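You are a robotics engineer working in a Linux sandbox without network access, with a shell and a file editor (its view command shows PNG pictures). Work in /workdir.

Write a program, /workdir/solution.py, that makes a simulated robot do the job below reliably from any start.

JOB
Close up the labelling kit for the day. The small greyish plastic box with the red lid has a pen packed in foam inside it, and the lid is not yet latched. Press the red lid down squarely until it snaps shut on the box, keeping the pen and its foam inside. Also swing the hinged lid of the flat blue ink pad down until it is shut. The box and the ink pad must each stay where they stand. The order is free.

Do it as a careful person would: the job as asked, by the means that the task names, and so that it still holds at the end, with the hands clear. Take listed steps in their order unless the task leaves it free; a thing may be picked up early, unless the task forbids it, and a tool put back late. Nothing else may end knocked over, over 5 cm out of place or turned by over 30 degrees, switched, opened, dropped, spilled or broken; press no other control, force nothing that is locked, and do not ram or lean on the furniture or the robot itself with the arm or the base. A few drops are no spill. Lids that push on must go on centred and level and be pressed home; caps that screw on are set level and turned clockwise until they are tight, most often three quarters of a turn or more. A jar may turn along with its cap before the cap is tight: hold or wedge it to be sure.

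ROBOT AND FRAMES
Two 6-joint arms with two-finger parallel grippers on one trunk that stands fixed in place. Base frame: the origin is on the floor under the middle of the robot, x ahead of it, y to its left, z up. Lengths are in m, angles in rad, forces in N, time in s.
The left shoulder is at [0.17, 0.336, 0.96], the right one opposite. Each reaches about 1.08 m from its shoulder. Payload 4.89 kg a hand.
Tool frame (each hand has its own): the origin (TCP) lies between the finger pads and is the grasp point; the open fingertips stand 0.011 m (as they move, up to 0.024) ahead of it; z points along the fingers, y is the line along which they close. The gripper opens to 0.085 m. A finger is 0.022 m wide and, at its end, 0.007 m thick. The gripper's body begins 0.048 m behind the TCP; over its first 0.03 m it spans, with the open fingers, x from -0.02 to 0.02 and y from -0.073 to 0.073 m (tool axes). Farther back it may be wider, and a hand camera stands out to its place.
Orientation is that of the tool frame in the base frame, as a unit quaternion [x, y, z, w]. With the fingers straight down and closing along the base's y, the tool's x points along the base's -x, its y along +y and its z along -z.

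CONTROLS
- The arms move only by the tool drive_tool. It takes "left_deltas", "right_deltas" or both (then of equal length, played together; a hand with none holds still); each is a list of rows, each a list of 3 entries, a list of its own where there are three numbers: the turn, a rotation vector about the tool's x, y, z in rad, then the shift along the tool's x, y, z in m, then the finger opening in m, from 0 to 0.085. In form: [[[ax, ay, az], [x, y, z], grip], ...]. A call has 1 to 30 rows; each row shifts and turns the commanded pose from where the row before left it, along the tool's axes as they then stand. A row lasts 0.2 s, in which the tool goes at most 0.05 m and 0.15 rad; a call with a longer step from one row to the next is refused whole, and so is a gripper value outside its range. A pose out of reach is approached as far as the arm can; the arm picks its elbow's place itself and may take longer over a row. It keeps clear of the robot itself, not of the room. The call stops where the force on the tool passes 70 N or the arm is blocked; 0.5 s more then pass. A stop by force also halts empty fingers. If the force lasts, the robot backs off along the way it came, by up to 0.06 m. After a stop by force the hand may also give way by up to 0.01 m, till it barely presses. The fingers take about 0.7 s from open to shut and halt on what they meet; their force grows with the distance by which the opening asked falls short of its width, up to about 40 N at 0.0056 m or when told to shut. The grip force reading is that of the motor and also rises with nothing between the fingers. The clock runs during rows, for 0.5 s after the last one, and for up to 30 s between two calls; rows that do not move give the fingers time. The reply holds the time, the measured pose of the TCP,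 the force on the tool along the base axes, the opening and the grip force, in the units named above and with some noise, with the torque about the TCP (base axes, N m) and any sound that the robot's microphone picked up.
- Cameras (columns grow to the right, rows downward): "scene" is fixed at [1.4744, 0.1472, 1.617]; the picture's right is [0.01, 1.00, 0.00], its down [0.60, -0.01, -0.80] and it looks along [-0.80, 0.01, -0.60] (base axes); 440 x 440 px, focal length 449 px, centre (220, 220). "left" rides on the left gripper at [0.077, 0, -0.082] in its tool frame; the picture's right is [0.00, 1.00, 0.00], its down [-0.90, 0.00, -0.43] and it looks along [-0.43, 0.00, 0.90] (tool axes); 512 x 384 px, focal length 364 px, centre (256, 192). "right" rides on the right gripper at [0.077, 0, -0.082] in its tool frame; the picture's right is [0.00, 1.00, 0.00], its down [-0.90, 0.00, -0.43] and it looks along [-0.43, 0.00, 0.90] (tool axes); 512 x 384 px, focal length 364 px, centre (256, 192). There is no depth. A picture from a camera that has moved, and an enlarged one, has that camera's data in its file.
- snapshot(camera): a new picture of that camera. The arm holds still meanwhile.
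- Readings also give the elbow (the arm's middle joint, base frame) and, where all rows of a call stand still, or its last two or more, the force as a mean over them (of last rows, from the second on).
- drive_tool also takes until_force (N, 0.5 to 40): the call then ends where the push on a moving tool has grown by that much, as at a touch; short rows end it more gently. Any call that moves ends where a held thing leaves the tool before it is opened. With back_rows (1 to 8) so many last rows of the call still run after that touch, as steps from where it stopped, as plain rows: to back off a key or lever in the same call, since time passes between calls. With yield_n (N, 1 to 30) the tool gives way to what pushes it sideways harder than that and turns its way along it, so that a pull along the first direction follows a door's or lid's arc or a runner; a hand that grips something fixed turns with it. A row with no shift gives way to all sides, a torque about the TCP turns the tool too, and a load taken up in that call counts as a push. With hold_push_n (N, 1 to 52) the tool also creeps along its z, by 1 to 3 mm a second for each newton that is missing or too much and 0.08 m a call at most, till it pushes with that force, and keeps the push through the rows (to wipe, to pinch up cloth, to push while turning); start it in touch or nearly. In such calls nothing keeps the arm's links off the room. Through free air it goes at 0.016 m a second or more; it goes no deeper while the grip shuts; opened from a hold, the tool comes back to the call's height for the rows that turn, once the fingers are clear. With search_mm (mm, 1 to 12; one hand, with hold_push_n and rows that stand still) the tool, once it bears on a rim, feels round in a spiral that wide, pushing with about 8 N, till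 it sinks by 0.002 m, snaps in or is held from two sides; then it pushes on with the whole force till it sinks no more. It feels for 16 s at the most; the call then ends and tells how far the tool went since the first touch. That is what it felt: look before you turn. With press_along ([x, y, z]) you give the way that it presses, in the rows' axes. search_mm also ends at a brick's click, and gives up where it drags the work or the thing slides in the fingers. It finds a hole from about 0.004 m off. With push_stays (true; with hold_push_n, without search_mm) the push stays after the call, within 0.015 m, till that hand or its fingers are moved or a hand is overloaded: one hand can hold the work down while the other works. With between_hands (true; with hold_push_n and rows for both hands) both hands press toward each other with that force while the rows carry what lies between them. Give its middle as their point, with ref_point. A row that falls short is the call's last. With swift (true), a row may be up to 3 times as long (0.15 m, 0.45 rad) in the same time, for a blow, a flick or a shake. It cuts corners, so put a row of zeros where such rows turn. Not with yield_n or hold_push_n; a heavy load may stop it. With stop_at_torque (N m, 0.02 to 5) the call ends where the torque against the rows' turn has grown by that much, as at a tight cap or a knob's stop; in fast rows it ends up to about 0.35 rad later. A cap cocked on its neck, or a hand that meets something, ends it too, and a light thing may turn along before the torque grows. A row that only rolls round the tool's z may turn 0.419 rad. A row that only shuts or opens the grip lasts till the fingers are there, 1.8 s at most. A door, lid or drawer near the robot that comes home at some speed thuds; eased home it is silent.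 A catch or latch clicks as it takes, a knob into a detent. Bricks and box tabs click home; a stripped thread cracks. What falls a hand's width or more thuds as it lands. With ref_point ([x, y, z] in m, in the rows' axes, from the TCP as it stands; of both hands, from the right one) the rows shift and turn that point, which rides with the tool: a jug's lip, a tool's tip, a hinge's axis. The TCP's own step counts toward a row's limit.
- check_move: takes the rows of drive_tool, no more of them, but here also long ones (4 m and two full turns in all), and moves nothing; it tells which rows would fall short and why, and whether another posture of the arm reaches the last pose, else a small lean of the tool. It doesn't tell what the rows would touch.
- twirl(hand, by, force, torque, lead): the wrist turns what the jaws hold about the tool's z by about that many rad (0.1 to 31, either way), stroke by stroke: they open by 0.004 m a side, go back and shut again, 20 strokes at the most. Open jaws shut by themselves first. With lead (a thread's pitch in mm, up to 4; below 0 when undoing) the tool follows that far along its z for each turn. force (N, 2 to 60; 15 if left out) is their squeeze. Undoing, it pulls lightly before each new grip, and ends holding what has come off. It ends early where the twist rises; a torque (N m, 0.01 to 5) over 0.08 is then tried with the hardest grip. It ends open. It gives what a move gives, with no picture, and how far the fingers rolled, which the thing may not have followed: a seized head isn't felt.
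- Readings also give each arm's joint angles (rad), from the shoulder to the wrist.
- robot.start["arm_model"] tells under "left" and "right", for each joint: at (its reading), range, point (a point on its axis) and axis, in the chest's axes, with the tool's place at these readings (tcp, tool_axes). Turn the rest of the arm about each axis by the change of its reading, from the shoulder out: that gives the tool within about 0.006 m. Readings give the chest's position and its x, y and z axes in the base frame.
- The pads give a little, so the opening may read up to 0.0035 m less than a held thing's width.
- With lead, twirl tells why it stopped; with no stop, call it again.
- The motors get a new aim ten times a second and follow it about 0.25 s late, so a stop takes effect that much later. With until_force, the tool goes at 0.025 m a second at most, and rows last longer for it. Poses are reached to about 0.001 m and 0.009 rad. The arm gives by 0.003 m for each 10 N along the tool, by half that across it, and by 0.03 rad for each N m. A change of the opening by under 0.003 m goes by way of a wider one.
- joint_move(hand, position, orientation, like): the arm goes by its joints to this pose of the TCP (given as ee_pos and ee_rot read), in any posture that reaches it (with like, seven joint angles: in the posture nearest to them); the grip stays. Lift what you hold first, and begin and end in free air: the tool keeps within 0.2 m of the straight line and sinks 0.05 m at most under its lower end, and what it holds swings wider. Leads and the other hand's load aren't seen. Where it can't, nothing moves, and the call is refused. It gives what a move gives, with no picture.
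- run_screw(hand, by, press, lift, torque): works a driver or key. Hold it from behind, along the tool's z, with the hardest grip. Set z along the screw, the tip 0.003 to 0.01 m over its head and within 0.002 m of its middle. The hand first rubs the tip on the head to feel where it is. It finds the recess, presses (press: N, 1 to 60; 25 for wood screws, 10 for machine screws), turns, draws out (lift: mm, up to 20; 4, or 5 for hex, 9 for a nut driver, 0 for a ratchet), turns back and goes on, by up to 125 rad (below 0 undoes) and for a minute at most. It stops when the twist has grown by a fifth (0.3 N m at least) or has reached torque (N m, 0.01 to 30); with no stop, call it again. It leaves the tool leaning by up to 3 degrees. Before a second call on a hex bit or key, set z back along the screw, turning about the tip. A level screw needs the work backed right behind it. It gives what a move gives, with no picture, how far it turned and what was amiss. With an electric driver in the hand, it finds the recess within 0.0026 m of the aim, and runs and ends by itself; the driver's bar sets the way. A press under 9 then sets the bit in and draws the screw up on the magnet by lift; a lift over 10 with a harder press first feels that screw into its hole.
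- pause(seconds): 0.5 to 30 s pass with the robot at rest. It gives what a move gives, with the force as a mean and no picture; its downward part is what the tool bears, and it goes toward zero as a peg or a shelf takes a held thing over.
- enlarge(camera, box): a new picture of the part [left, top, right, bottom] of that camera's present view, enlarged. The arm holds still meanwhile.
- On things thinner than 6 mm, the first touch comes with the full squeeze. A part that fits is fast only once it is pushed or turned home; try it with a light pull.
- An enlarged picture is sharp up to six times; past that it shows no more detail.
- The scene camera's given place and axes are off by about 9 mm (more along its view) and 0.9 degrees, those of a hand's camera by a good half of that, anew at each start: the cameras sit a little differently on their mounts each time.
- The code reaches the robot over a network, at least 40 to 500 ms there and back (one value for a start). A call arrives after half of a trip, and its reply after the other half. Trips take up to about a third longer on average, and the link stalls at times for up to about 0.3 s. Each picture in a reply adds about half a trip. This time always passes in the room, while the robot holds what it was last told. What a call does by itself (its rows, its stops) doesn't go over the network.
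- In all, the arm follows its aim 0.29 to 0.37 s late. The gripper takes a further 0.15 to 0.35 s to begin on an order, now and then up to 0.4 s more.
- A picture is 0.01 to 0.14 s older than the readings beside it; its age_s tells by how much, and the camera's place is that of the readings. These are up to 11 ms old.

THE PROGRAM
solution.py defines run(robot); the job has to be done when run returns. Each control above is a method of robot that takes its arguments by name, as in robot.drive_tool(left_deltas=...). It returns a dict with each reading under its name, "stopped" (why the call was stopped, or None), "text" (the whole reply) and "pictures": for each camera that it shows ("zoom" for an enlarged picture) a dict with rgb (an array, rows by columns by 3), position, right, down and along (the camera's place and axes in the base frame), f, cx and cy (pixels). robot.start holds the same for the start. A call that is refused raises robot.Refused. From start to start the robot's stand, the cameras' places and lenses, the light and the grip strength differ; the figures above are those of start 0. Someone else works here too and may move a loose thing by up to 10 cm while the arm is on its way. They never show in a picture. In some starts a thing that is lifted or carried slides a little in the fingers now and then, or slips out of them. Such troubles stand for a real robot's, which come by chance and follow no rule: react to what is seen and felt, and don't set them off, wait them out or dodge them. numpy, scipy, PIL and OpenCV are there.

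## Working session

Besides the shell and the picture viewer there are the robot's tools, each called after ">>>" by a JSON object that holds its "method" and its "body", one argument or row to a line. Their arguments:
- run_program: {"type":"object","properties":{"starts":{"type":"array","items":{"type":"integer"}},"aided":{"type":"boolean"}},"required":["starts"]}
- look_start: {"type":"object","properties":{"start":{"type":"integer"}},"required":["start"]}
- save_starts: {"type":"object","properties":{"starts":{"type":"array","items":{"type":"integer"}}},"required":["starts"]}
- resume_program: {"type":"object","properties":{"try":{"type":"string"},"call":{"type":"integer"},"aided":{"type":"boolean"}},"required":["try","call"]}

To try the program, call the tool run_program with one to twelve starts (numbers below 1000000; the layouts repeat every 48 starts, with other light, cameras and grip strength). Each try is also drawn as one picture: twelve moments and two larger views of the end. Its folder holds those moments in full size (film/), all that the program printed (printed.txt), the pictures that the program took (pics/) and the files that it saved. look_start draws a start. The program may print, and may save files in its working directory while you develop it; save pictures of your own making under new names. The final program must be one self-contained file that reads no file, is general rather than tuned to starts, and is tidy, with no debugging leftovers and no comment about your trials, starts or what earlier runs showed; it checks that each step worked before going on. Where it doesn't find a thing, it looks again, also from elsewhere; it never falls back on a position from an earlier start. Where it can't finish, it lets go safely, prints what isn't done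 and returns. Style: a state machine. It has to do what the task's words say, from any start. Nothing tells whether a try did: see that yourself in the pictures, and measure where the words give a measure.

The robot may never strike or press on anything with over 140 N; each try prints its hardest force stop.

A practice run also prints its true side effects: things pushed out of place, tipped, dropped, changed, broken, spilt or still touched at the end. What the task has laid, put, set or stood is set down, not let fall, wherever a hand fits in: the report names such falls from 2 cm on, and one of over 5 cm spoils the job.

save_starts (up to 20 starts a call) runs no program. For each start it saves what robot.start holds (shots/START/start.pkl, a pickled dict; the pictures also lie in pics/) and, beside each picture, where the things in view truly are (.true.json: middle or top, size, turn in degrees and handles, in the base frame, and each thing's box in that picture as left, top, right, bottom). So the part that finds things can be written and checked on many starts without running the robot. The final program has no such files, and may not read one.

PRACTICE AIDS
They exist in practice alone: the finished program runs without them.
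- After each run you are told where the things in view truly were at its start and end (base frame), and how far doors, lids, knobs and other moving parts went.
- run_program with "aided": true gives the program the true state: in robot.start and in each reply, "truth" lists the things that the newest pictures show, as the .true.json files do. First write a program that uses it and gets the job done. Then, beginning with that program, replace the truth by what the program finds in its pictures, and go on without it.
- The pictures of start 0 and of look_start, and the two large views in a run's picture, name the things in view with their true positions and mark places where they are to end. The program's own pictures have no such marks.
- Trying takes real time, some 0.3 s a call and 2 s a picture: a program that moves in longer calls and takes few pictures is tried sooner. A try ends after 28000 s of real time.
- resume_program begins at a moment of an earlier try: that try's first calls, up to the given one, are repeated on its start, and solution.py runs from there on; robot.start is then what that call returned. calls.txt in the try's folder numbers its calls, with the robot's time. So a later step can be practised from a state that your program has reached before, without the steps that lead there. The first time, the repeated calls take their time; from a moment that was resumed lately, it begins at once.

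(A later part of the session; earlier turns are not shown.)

>>> {"method": "run_program", "body": {
  "starts": [480024,480025,480026,480027,480028,480029,480030,480031,480032,480033,480034,480035]
}}

```text
start 480024: the program ran to its end; ended at 75 s after 51 calls; force stops 0; side effects: none; picture: runs/020_start480024/film.png
truly, at the start (base frame, m): food box middle [0.82, 0.1, 0.931], turned -90.0 degrees; ink pad lid middle [0.776, -0.22, 0.943], turned to 105.1 degrees (shut 0.0, open 180.0); ink pad middle [0.724, -0.22, 0.907], turned -90.0 degrees; lid middle [0.819, 0.1, 0.959], turned -90.0 degrees; pen middle [0.82, 0.1, 0.911], turned -90.0 degrees; sponge middle [0.88, 0.065, 0.917]
truly, at the end (base frame, m): food box middle [0.821, 0.099, 0.931], turned -90.0 degrees; ink pad lid middle [0.722, -0.22, 0.914], turned to -0.0 degrees (shut 0.0, open 180.0); ink pad middle [0.724, -0.22, 0.907], turned -90.0 degrees
truly, parts that move: ink pad lid turns from 0 (shut) to 180 (open) degrees: 105.1 at the start, -0 to 105.1 on the way, -0 at the end; kitchen scale tare button slides from 0 (shut) to 2 (open) mm: -0 at the start, -0 to -0 on the way, -0 at the end; right stock cupboard door turns from 0 (shut) to 108 (open) degrees: 0 at the start, 0 to 0 on the way, 0 at the end
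Done: the red lid is latched on the box.
Done: the ink pad is shut.

start 480025: the program ran to its end; ended at 69 s after 51 calls; force stops 0; side effects: none; picture: runs/020_start480025/film.png
truly, at the start (base frame, m): food box middle [0.87, 0.2, 0.931], turned -90.0 degrees; ink pad lid middle [0.826, -0.12, 0.943], turned to 105.1 degrees (shut 0.0, open 180.0); ink pad middle [0.774, -0.12, 0.907], turned -90.0 degrees; lid middle [0.869, 0.2, 0.959], turned -90.0 degrees
truly, at the end (base frame, m): food box middle [0.87, 0.2, 0.931], turned -91.0 degrees; ink pad lid middle [0.772, -0.12, 0.914], turned to -0.0 degrees (shut 0.0, open 180.0)
truly, parts that move: ink pad lid turns from 0 (shut) to 180 (open) degrees: 105.1 at the start, -0 to 105.1 on the way, -0 at the end; kitchen scale tare button slides from 0 (shut) to 2 (open) mm: -0 at the start, -0 to -0 on the way, -0 at the end; right stock cupboard door turns from 0 (shut) to 108 (open) degrees: 0 at the start, 0 to 0 on the way, 0 at the end
Done: the red lid is latched on the box.
Done: the ink pad is shut.

start 480026: the program ran to its end; ended at 81 s after 51 calls; force stops 0; side effects: none; picture: runs/020_start480026/film.png
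truly, at the start (base frame, m): food box middle [0.87, 0.15, 0.931], turned -90.0 degrees; ink pad lid middle [0.826, -0.17, 0.943], turned to 105.1 degrees (shut 0.0, open 180.0); ink pad middle [0.774, -0.17, 0.907], turned -90.0 degrees; lid middle [0.869, 0.15, 0.959], turned -90.0 degrees
truly, at the end (base frame, m): food box middle [0.869, 0.149, 0.931], turned -89.0 degrees; ink pad lid middle [0.772, -0.17, 0.914], turned to -0.0 degrees (shut 0.0, open 180.0)
truly, parts that move: ink pad lid turns from 0 (shut) to 180 (open) degrees: 105.1 at the start, -0 to 105.1 on the way, -0 at the end; kitchen scale tare button slides from 0 (shut) to 2 (open) mm: -0 at the start, -0 to -0 on the way, -0 at the end; right stock cupboard door turns from 0 (shut) to 108 (open) degrees: 0 at the start, 0 to 0 on the way, 0 at the end
Done: the red lid is latched on the box.
Done: the ink pad is shut.

start 480027: the program ran to its end; ended at 79 s after 51 calls; force stops 0; side effects: none; picture: runs/020_start480027/film.png
truly, at the start (base frame, m): food box middle [0.82, 0.15, 0.931], turned -90.0 degrees; ink pad lid middle [0.776, -0.17, 0.943], turned to 105.1 degrees (shut 0.0, open 180.0); ink pad middle [0.724, -0.17, 0.907], turned -90.0 degrees; lid middle [0.819, 0.15, 0.959], turned -90.0 degrees; sponge middle [0.88, 0.115, 0.917]
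truly, at the end (base frame, m): food box middle [0.82, 0.15, 0.931], turned -89.0 degrees; ink pad lid middle [0.722, -0.17, 0.914], turned to -0.0 degrees (shut 0.0, open 180.0)
truly, parts that move: ink pad lid turns from 0 (shut) to 180 (open) degrees: 105.1 at the start, -0 to 105.1 on the way, -0 at the end; kitchen scale tare button slides from 0 (shut) to 2 (open) mm: -0 at the start, -0 to -0 on the way, -0 at the end; right stock cupboard door turns from 0 (shut) to 108 (open) degrees: 0 at the start, 0 to 0 on the way, 0 at the end
Done: the red lid is latched on the box.
Done: the ink pad is shut.

start 480028: the program ran to its end; ended at 80 s after 53 calls; force stops 0; side effects: none; picture: runs/020_start480028/film.png
truly, at the start (base frame, m): food box middle [0.92, 0.15, 0.931], turned -90.0 degrees; ink pad lid middle [0.876, -0.17, 0.943], turned to 105.1 degrees (shut 0.0, open 180.0); ink pad middle [0.824, -0.17, 0.907], turned -90.0 degrees; lid middle [0.919, 0.15, 0.959], turned -90.0 degrees
truly, at the end (base frame, m): food box middle [0.92, 0.15, 0.931], turned -90.0 degrees; ink pad lid middle [0.821, -0.17, 0.914], turned to -0.0 degrees (shut 0.0, open 180.0)
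truly, parts that move: ink pad lid turns from 0 (shut) to 180 (open) degrees: 105.1 at the start, -0 to 105.1 on the way, -0 at the end; kitchen scale tare button slides from 0 (shut) to 2 (open) mm: -0 at the start, -0 to -0 on the way, -0 at the end
Done: the red lid is latched on the box.
Done: the ink pad is shut.

start 480029: the program ran to its end; ended at 74 s after 51 calls; force stops 0; side effects: none; picture: runs/020_start480029/film.png
truly, at the start (base frame, m): food box middle [0.87, 0.15, 0.931], turned -90.0 degrees; ink pad lid middle [0.826, -0.17, 0.943], turned to 105.1 degrees (shut 0.0, open 180.0); ink pad middle [0.774, -0.17, 0.907], turned -90.0 degrees; lid middle [0.869, 0.15, 0.959], turned -90.0 degrees; pen middle [0.87, 0.15, 0.911], turned -90.0 degrees
truly, at the end (base frame, m): food box middle [0.87, 0.15, 0.931], turned -90.0 degrees; ink pad lid middle [0.772, -0.17, 0.914], turned to -0.0 degrees (shut 0.0, open 180.0)
truly, parts that move: ink pad lid turns from 0 (shut) to 180 (open) degrees: 105.1 at the start, -0 to 105.1 on the way, -0 at the end; kitchen scale tare button slides from 0 (shut) to 2 (open) mm: -0 at the start, -0 to -0 on the way, -0 at the end; right stock cupboard door turns from 0 (shut) to 108 (open) degrees: 0 at the start, 0 to 0 on the way, 0 at the end
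Done: the red lid is latched on the box.
Done: the ink pad is shut.

start 480030: the program ran to its end; ended at 71 s after 51 calls; force stops 0; side effects: none; picture: runs/020_start480030/film.png
truly, at the start (base frame, m): food box middle [0.82, 0.15, 0.931], turned -90.0 degrees; ink pad lid middle [0.776, -0.17, 0.943], turned to 105.1 degrees (shut 0.0, open 180.0); lid middle [0.819, 0.15, 0.959], turned -90.0 degrees; pen middle [0.82, 0.15, 0.911], turned -90.0 degrees; ink pad middle [0.724, -0.17, 0.907], turned -90.0 degrees; sponge middle [0.88, 0.115, 0.917]
truly, at the end (base frame, m): food box middle [0.821, 0.15, 0.931], turned -90.0 degrees; ink pad lid middle [0.722, -0.17, 0.914], turned to -0.0 degrees (shut 0.0, open 180.0)
truly, parts that move: ink pad lid turns from 0 (shut) to 180 (open) degrees: 105.1 at the start, -0 to 105.1 on the way, -0 at the end; kitchen scale tare button slides from 0 (shut) to 2 (open) mm: -0 at the start, -0 to -0 on the way, -0 at the end
Done: the red lid is latched on the box.
Done: the ink pad is shut.

start 480031: the program ran to its end; ended at 79 s after 53 calls; force stops 0; side effects: none; picture: runs/020_start480031/film.png
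truly, at the start (base frame, m): food box middle [0.92, 0.15, 0.931], turned -90.0 degrees; ink pad lid middle [0.876, -0.17, 0.943], turned to 105.1 degrees (shut 0.0, open 180.0); lid middle [0.919, 0.15, 0.959], turned -90.0 degrees
truly, at the end (base frame, m): food box middle [0.92, 0.15, 0.931], turned -90.0 degrees; ink pad lid middle [0.822, -0.17, 0.914], turned to -0.0 degrees (shut 0.0, open 180.0)
truly, parts that move: ink pad lid turns from 0 (shut) to 180 (open) degrees: 105.1 at the start, -0 to 105.1 on the way, -0 at the end; kitchen scale tare button slides from 0 (shut) to 2 (open) mm: -0 at the start, -0 to -0 on the way, -0 at the end
Done: the red lid is latched on the box.
Done: the ink pad is shut.

start 480032: the program ran to its end; ended at 74 s after 51 calls; force stops 0; side effects: none; picture: runs/020_start480032/film.png
truly, at the start (base frame, m): food box middle [0.87, 0.15, 0.931], turned -90.0 degrees; ink pad lid middle [0.826, -0.17, 0.943], turned to 105.1 degrees (shut 0.0, open 180.0); ink pad middle [0.774, -0.17, 0.907], turned -90.0 degrees; lid middle [0.869, 0.15, 0.959], turned -90.0 degrees; pen middle [0.87, 0.15, 0.911], turned -90.0 degrees
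truly, at the end (base frame, m): food box middle [0.87, 0.15, 0.931], turned -90.0 degrees; ink pad lid middle [0.772, -0.17, 0.914], turned to -0.0 degrees (shut 0.0, open 180.0)
truly, parts that move: ink pad lid turns from 0 (shut) to 180 (open) degrees: 105.1 at the start, -0 to 105.1 on the way, -0 at the end; kitchen scale tare button slides from 0 (shut) to 2 (open) mm: -0 at the start, -0 to -0 on the way, -0 at the end; right stock cupboard door turns from 0 (shut) to 108 (open) degrees: 0 at the start, 0 to 0 on the way, 0 at the end
Done: the red lid is latched on the box.
Done: the ink pad is shut.

start 480033: the program ran to its end; ended at 77 s after 51 calls; force stops 0; side effects: none; picture: runs/020_start480033/film.png
truly, at the start (base frame, m): food box middle [0.82, 0.15, 0.931], turned -90.0 degrees; ink pad lid middle [0.776, -0.17, 0.943], turned to 105.1 degrees (shut 0.0, open 180.0); ink pad middle [0.724, -0.17, 0.907], turned -90.0 degrees
truly, at the end (base frame, m): food box middle [0.82, 0.149, 0.931], turned -90.0 degrees; ink pad lid middle [0.722, -0.17, 0.914], turned to -0.0 degrees (shut 0.0, open 180.0)
truly, parts that move: ink pad lid turns from 0 (shut) to 180 (open) degrees: 105.1 at the start, -0 to 105.1 on the way, -0 at the end; kitchen scale tare button slides from 0 (shut) to 2 (open) mm: -0 at the start, -0 to -0 on the way, -0 at the end; right stock cupboard door turns from 0 (shut) to 108 (open) degrees: 0 at the start, 0 to 0 on the way, 0 at the end
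Done: the red lid is latched on the box.
Done: the ink pad is shut.

start 480034: the program ran to its end; ended at 71 s after 53 calls; force stops 0; side effects: none; picture: runs/020_start480034/film.png
truly, at the start (base frame, m): food box middle [0.92, 0.15, 0.931], turned -90.0 degrees; ink pad lid middle [0.876, -0.17, 0.943], turned to 105.1 degrees (shut 0.0, open 180.0); ink pad middle [0.824, -0.17, 0.907], turned -90.0 degrees
truly, at the end (base frame, m): food box middle [0.921, 0.15, 0.931], turned -90.0 degrees; ink pad lid middle [0.822, -0.17, 0.914], turned to -0.0 degrees (shut 0.0, open 180.0)
truly, parts that move: ink pad lid turns from 0 (shut) to 180 (open) degrees: 105.1 at the start, -0 to 105.1 on the way, -0 at the end; kitchen scale tare button slides from 0 (shut) to 2 (open) mm: -0 at the start, -0 to -0 on the way, -0 at the end; right stock cupboard door turns from 0 (shut) to 108 (open) degrees: 0 at the start, 0 to 0 on the way, 0 at the end
Done: the red lid is latched on the box.
Done: the ink pad is shut.

start 480035: the program ran to its end; ended at 68 s after 51 calls; force stops 0; side effects: none; picture: runs/020_start480035/film.png
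truly, at the start (base frame, m): food box middle [0.82, 0.15, 0.931], turned -90.0 degrees; ink pad lid middle [0.776, -0.17, 0.943], turned to 105.1 degrees (shut 0.0, open 180.0); lid middle [0.819, 0.15, 0.959], turned -90.0 degrees; ink pad middle [0.724, -0.17, 0.907], turned -90.0 degrees; pen middle [0.82, 0.15, 0.911], turned -90.0 degrees; sponge middle [0.88, 0.115, 0.917]
truly, at the end (base frame, m): food box middle [0.82, 0.15, 0.931], turned -90.0 degrees; ink pad lid middle [0.722, -0.17, 0.914], turned to -0.0 degrees (shut 0.0, open 180.0)
truly, parts that move: ink pad lid turns from 0 (shut) to 180 (open) degrees: 105.1 at the start, -0 to 105.1 on the way, -0 at the end; kitchen scale tare button slides from 0 (shut) to 2 (open) mm: -0 at the start, -0 to -0 on the way, -0 at the end
Done: the red lid is latched on the box.
Done: the ink pad is shut.
```

>>> {"method": "run_program", "body": {
  "starts": [720036,720037,720038,720039,720040,720041,720042,720043,720044,720045,720046,720047]
}}

```text
start 720036: the program ran to its end; ended at 80 s after 53 calls; force stops 0; side effects: none; picture: runs/021_start720036/film.png
truly, at the start (base frame, m): food box middle [0.92, 0.15, 0.931], turned -90.0 degrees; ink pad lid middle [0.876, -0.17, 0.943], turned to 105.1 degrees (shut 0.0, open 180.0); ink pad middle [0.824, -0.17, 0.907], turned -90.0 degrees
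truly, at the end (base frame, m): food box middle [0.921, 0.149, 0.931], turned -90.0 degrees; ink pad lid middle [0.822, -0.17, 0.914], turned to -0.0 degrees (shut 0.0, open 180.0)
truly, parts that move: ink pad lid turns from 0 (shut) to 180 (open) degrees: 105.1 at the start, -0 to 105.1 on the way, -0 at the end; kitchen scale tare button slides from 0 (shut) to 2 (open) mm: -0 at the start, -0 to -0 on the way, -0 at the end; right stock cupboard door turns from 0 (shut) to 108 (open) degrees: 0 at the start, 0 to 0 on the way, 0 at the end
Done: the red lid is latched on the box.
Done: the ink pad is shut.

start 720037: the program ran to its end; ended at 78 s after 51 calls; force stops 0; side effects: none; picture: runs/021_start720037/film.png
truly, at the start (base frame, m): food box middle [0.82, 0.15, 0.931], turned -90.0 degrees; ink pad lid middle [0.776, -0.17, 0.943], turned to 105.1 degrees (shut 0.0, open 180.0); ink pad middle [0.724, -0.17, 0.907], turned -90.0 degrees
truly, at the end (base frame, m): food box middle [0.82, 0.15, 0.931], turned -89.0 degrees; ink pad lid middle [0.722, -0.17, 0.914], turned to -0.0 degrees (shut 0.0, open 180.0)
truly, parts that move: ink pad lid turns from 0 (shut) to 180 (open) degrees: 105.1 at the start, -0 to 105.1 on the way, -0 at the end; kitchen scale tare button slides from 0 (shut) to 2 (open) mm: -0 at the start, -0 to -0 on the way, -0 at the end; right stock cupboard door turns from 0 (shut) to 108 (open) degrees: 0 at the start, 0 to 0 on the way, 0 at the end
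Done: the red lid is latched on the box.
Done: the ink pad is shut.

start 720038: the program ran to its end; ended at 70 s after 53 calls; force stops 0; side effects: none; picture: runs/021_start720038/film.png
truly, at the start (base frame, m): food box middle [0.92, 0.15, 0.931], turned -90.0 degrees; ink pad lid middle [0.876, -0.17, 0.943], turned to 105.1 degrees (shut 0.0, open 180.0); ink pad middle [0.824, -0.17, 0.907], turned -90.0 degrees
truly, at the end (base frame, m): food box middle [0.921, 0.15, 0.931], turned -90.0 degrees; ink pad lid middle [0.822, -0.17, 0.914], turned to -0.0 degrees (shut 0.0, open 180.0)
truly, parts that move: ink pad lid turns from 0 (shut) to 180 (open) degrees: 105.1 at the start, -0 to 105.1 on the way, -0 at the end; kitchen scale tare button slides from 0 (shut) to 2 (open) mm: -0 at the start, -0 to -0 on the way, -0 at the end; right stock cupboard door turns from 0 (shut) to 108 (open) degrees: 0 at the start, 0 to 0 on the way, 0 at the end
Done: the red lid is latched on the box.
Done: the ink pad is shut.

start 720039: the program ran to its end; ended at 74 s after 51 calls; force stops 0; side effects: none; picture: runs/021_start720039/film.png
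truly, at the start (base frame, m): food box middle [0.82, 0.15, 0.931], turned -90.0 degrees; ink pad lid middle [0.776, -0.17, 0.943], turned to 105.1 degrees (shut 0.0, open 180.0); lid middle [0.819, 0.15, 0.959], turned -90.0 degrees; ink pad middle [0.724, -0.17, 0.907], turned -90.0 degrees; sponge middle [0.88, 0.115, 0.917]
truly, at the end (base frame, m): food box middle [0.821, 0.15, 0.931], turned -90.0 degrees; ink pad lid middle [0.721, -0.17, 0.914], turned to -0.0 degrees (shut 0.0, open 180.0)
truly, parts that move: ink pad lid turns from 0 (shut) to 180 (open) degrees: 105.1 at the start, -0 to 105.1 on the way, -0 at the end; kitchen scale tare button slides from 0 (shut) to 2 (open) mm: -0 at the start, -0 to -0 on the way, -0 at the end
Done: the red lid is latched on the box.
Done: the ink pad is shut.

start 720040: the program ran to its end; ended at 74 s after 53 calls; force stops 0; side effects: none; picture: runs/021_start720040/film.png
truly, at the start (base frame, m): food box middle [0.92, 0.15, 0.931], turned -90.0 degrees; ink pad lid middle [0.876, -0.17, 0.943], turned to 105.1 degrees (shut 0.0, open 180.0); ink pad middle [0.824, -0.17, 0.907], turned -90.0 degrees
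truly, at the end (base frame, m): food box middle [0.921, 0.15, 0.931], turned -90.0 degrees; ink pad lid middle [0.822, -0.17, 0.914], turned to -0.0 degrees (shut 0.0, open 180.0)
truly, parts that move: ink pad lid turns from 0 (shut) to 180 (open) degrees: 105.1 at the start, -0 to 105.1 on the way, -0 at the end; kitchen scale tare button slides from 0 (shut) to 2 (open) mm: -0 at the start, -0 to -0 on the way, -0 at the end; right stock cupboard door turns from 0 (shut) to 108 (open) degrees: 0 at the start, 0 to 0 on the way, 0 at the end
Done: the red lid is latched on the box.
Done: the ink pad is shut.

start 720041: the program ran to its end; ended at 91 s after 51 calls; force stops 0; side effects: none; picture: runs/021_start720041/film.png
truly, at the start (base frame, m): food box middle [0.82, 0.15, 0.931], turned -90.0 degrees; ink pad lid middle [0.776, -0.17, 0.943], turned to 105.1 degrees (shut 0.0, open 180.0); lid middle [0.819, 0.15, 0.959], turned -90.0 degrees; pen middle [0.82, 0.15, 0.911], turned -90.0 degrees; ink pad middle [0.724, -0.17, 0.907], turned -90.0 degrees; sponge middle [0.88, 0.115, 0.917]
truly, at the end (base frame, m): food box middle [0.82, 0.15, 0.931], turned -90.0 degrees; ink pad lid middle [0.722, -0.17, 0.914], turned to -0.0 degrees (shut 0.0, open 180.0)
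truly, parts that move: ink pad lid turns from 0 (shut) to 180 (open) degrees: 105.1 at the start, -0 to 105.1 on the way, -0 at the end; kitchen scale tare button slides from 0 (shut) to 2 (open) mm: -0 at the start, -0 to -0 on the way, -0 at the end; right stock cupboard door turns from 0 (shut) to 108 (open) degrees: 0 at the start, 0 to 0 on the way, 0 at the end
Done: the red lid is latched on the box.
Done: the ink pad is shut.

start 720042: the program ran to its end; ended at 68 s after 53 calls; force stops 0; side effects: none; picture: runs/021_start720042/film.png
truly, at the start (base frame, m): food box middle [0.92, 0.15, 0.931], turned -90.0 degrees; ink pad lid middle [0.876, -0.17, 0.943], turned to 105.1 degrees (shut 0.0, open 180.0); ink pad middle [0.824, -0.17, 0.907], turned -90.0 degrees
truly, at the end (base frame, m): food box middle [0.921, 0.149, 0.931], turned -90.0 degrees; ink pad lid middle [0.822, -0.17, 0.914], turned to -0.0 degrees (shut 0.0, open 180.0)
truly, parts that move: ink pad lid turns from 0 (shut) to 180 (open) degrees: 105.1 at the start, -0 to 105.1 on the way, -0 at the end; kitchen scale tare button slides from 0 (shut) to 2 (open) mm: -0 at the start, -0 to -0 on the way, -0 at the end; right stock cupboard door turns from 0 (shut) to 108 (open) degrees: 0 at the start, 0 to 0 on the way, 0 at the end
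Done: the red lid is latched on the box.
Done: the ink pad is shut.

start 720043: the program ran to its end; ended at 82 s after 51 calls; force stops 0; side effects: none; picture: runs/021_start720043/film.png
truly, at the start (base frame, m): food box middle [0.82, 0.15, 0.931], turned -90.0 degrees; ink pad lid middle [0.776, -0.17, 0.943], turned to 105.1 degrees (shut 0.0, open 180.0); lid middle [0.819, 0.15, 0.959], turned -90.0 degrees; sponge middle [0.88, 0.115, 0.917]
truly, at the end (base frame, m): food box middle [0.821, 0.149, 0.931], turned -90.0 degrees; ink pad lid middle [0.722, -0.17, 0.914], turned to -0.0 degrees (shut 0.0, open 180.0)
truly, parts that move: ink pad lid turns from 0 (shut) to 180 (open) degrees: 105.1 at the start, -0 to 105.1 on the way, -0 at the end; kitchen scale tare button slides from 0 (shut) to 2 (open) mm: -0 at the start, -0 to -0 on the way, -0 at the end
Done: the red lid is latched on the box.
Done: the ink pad is shut.

start 720044: the program ran to its end; ended at 79 s after 53 calls; force stops 0; side effects: none; picture: runs/021_start720044/film.png
truly, at the start (base frame, m): food box middle [0.92, 0.15, 0.931], turned -90.0 degrees; ink pad lid middle [0.876, -0.17, 0.943], turned to 105.1 degrees (shut 0.0, open 180.0); lid middle [0.919, 0.15, 0.959], turned -90.0 degrees; ink pad middle [0.824, -0.17, 0.907], turned -90.0 degrees
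truly, at the end (base frame, m): food box middle [0.92, 0.15, 0.931], turned -89.0 degrees; ink pad lid middle [0.822, -0.17, 0.914], turned to -0.0 degrees (shut 0.0, open 180.0)
truly, parts that move: ink pad lid turns from 0 (shut) to 180 (open) degrees: 105.1 at the start, -0 to 105.1 on the way, -0 at the end; kitchen scale tare button slides from 0 (shut) to 2 (open) mm: -0 at the start, -0 to -0 on the way, -0 at the end; right stock cupboard door turns from 0 (shut) to 108 (open) degrees: 0 at the start, 0 to 0 on the way, 0 at the end
Done: the red lid is latched on the box.
Done: the ink pad is shut.

start 720045: the program ran to its end; ended at 74 s after 51 calls; force stops 0; side effects: none; picture: runs/021_start720045/film.png
truly, at the start (base frame, m): food box middle [0.82, 0.15, 0.931], turned -90.0 degrees; ink pad lid middle [0.776, -0.17, 0.943], turned to 105.1 degrees (shut 0.0, open 180.0); ink pad middle [0.724, -0.17, 0.907], turned -90.0 degrees
truly, at the end (base frame, m): food box middle [0.82, 0.149, 0.931], turned -91.0 degrees; ink pad lid middle [0.722, -0.17, 0.914], turned to -0.0 degrees (shut 0.0, open 180.0)
truly, parts that move: ink pad lid turns from 0 (shut) to 180 (open) degrees: 105.1 at the start, -0 to 105.1 on the way, -0 at the end; kitchen scale tare button slides from 0 (shut) to 2 (open) mm: -0 at the start, -0 to -0 on the way, -0 at the end; right stock cupboard door turns from 0 (shut) to 108 (open) degrees: 0 at the start, 0 to 0 on the way, 0 at the end
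Done: the red lid is latched on the box.
Done: the ink pad is shut.

start 720046: the program ran to its end; ended at 74 s after 53 calls; force stops 0; side effects: none; picture: runs/021_start720046/film.png
truly, at the start (base frame, m): food box middle [0.92, 0.15, 0.931], turned -90.0 degrees; ink pad lid middle [0.876, -0.17, 0.943], turned to 105.1 degrees (shut 0.0, open 180.0); ink pad middle [0.824, -0.17, 0.907], turned -90.0 degrees
truly, at the end (base frame, m): food box middle [0.921, 0.15, 0.931], turned -90.0 degrees; ink pad lid middle [0.822, -0.17, 0.914], turned to -0.0 degrees (shut 0.0, open 180.0)
truly, parts that move: ink pad lid turns from 0 (shut) to 180 (open) degrees: 105.1 at the start, -0 to 105.1 on the way, -0 at the end; kitchen scale tare button slides from 0 (shut) to 2 (open) mm: -0 at the start, -0 to -0 on the way, -0 at the end
Done: the red lid is latched on the box.
Done: the ink pad is shut.

start 720047: the program ran to its end; ended at 84 s after 53 calls; force stops 0; side effects: none; picture: runs/021_start720047/film.png
truly, at the start (base frame, m): food box middle [0.92, 0.15, 0.931], turned -90.0 degrees; ink pad lid middle [0.876, -0.17, 0.943], turned to 105.1 degrees (shut 0.0, open 180.0); ink pad middle [0.824, -0.17, 0.907], turned -90.0 degrees
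truly, at the end (base frame, m): food box middle [0.919, 0.15, 0.931], turned -90.0 degrees; ink pad lid middle [0.821, -0.17, 0.914], turned to -0.0 degrees (shut 0.0, open 180.0)
truly, parts that move: ink pad lid turns from 0 (shut) to 180 (open) degrees: 105.1 at the start, -0 to 105.1 on the way, -0 at the end; kitchen scale tare button slides from 0 (shut) to 2 (open) mm: -0 at the start, -0 to -0 on the way, -0 at the end; right stock cupboard door turns from 0 (shut) to 108 (open) degrees: 0 at the start, 0 to 0 on the way, 0 at the end
Done: the red lid is latched on the box.
Done: the ink pad is shut.
```

```bash
cd /workdir && cmp solution.py runs/021_start720047/solution.py && echo same; python3 - <<'E'
import glob
from PIL import Image, ImageDraw
ds=sorted(glob.glob('runs/021_*'))
W,H=384,170
im=Image.new('RGB',(W*4,H*6))
for i,d in enumerate(ds):
    for j,c in enumerate(('left','right')):
        f=sorted(glob.glob(f'{d}/pics/*_{c}.png'))[-1]
        p=Image.open(f).convert('RGB').crop((0,0,512,227)).resize((W,H))
        ImageDraw.Draw(p).text((3,3),d[-6:],fill=(255,255,0))
        im.paste(p,(((i%2)*2+j)*W,(i//2)*H))
im.save('dev/final.png')
E
grep -L "Done: the ink pad" runs/0{18,19,20,21}_*/printed.txt; cat runs/0{18,19,20,21}_*/printed.txt | sort | uniq -c
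```

```text
same
     48 Done: the ink pad is shut.
     48 Done: the red lid is latched on the box.
```

View /workdir/dev/final.png

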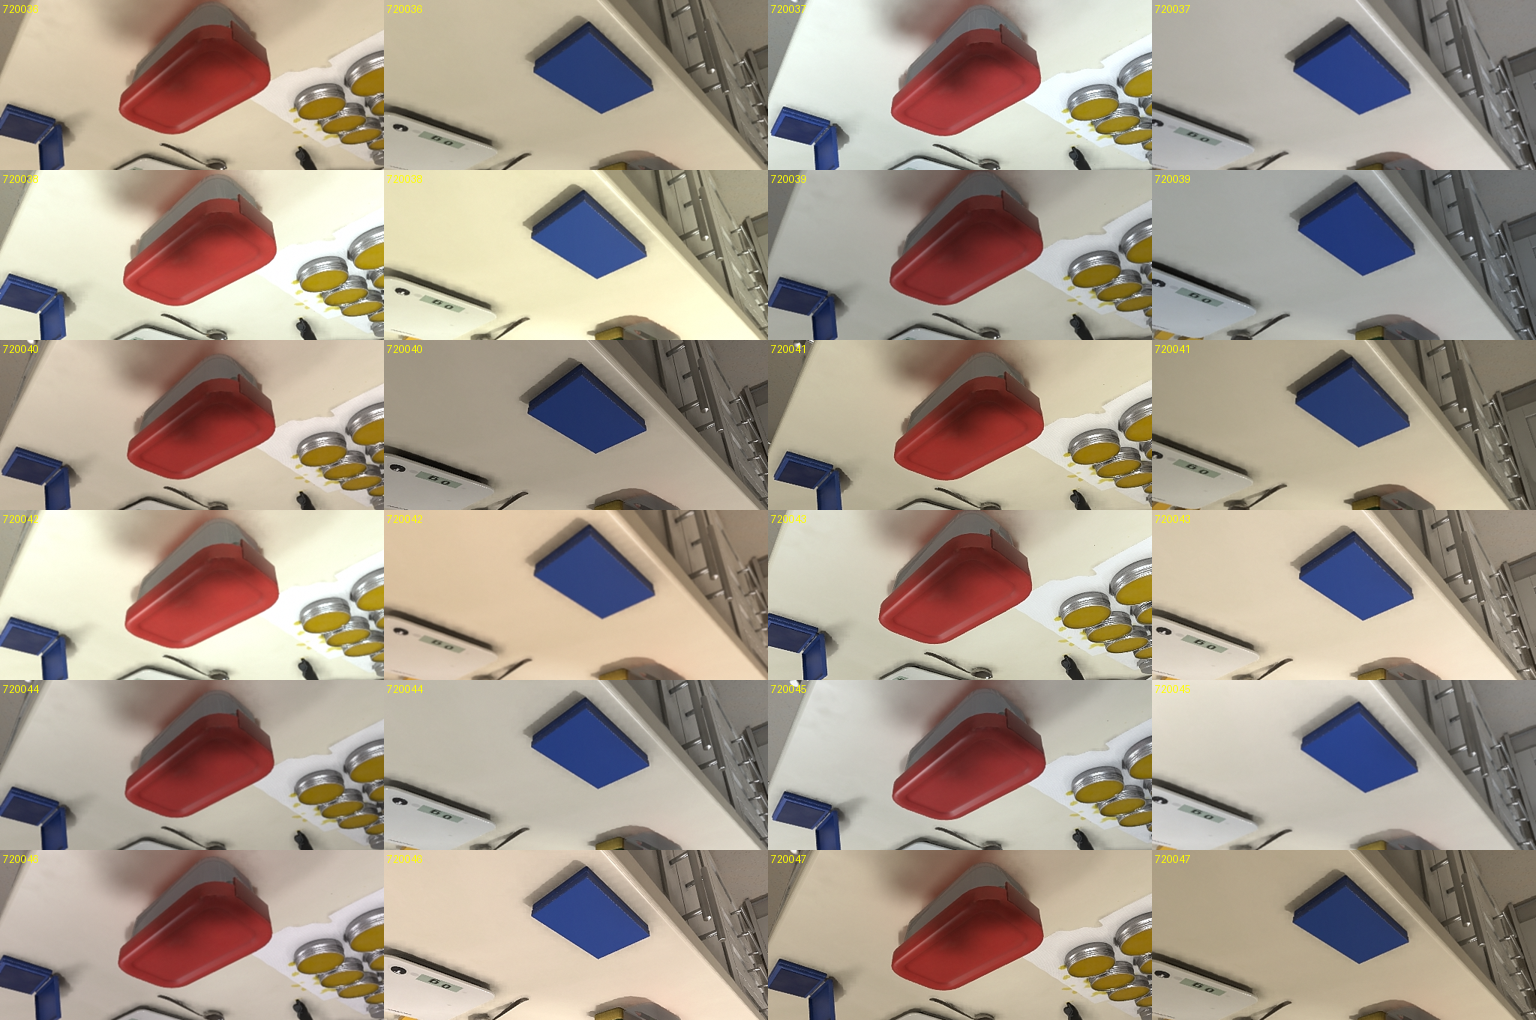

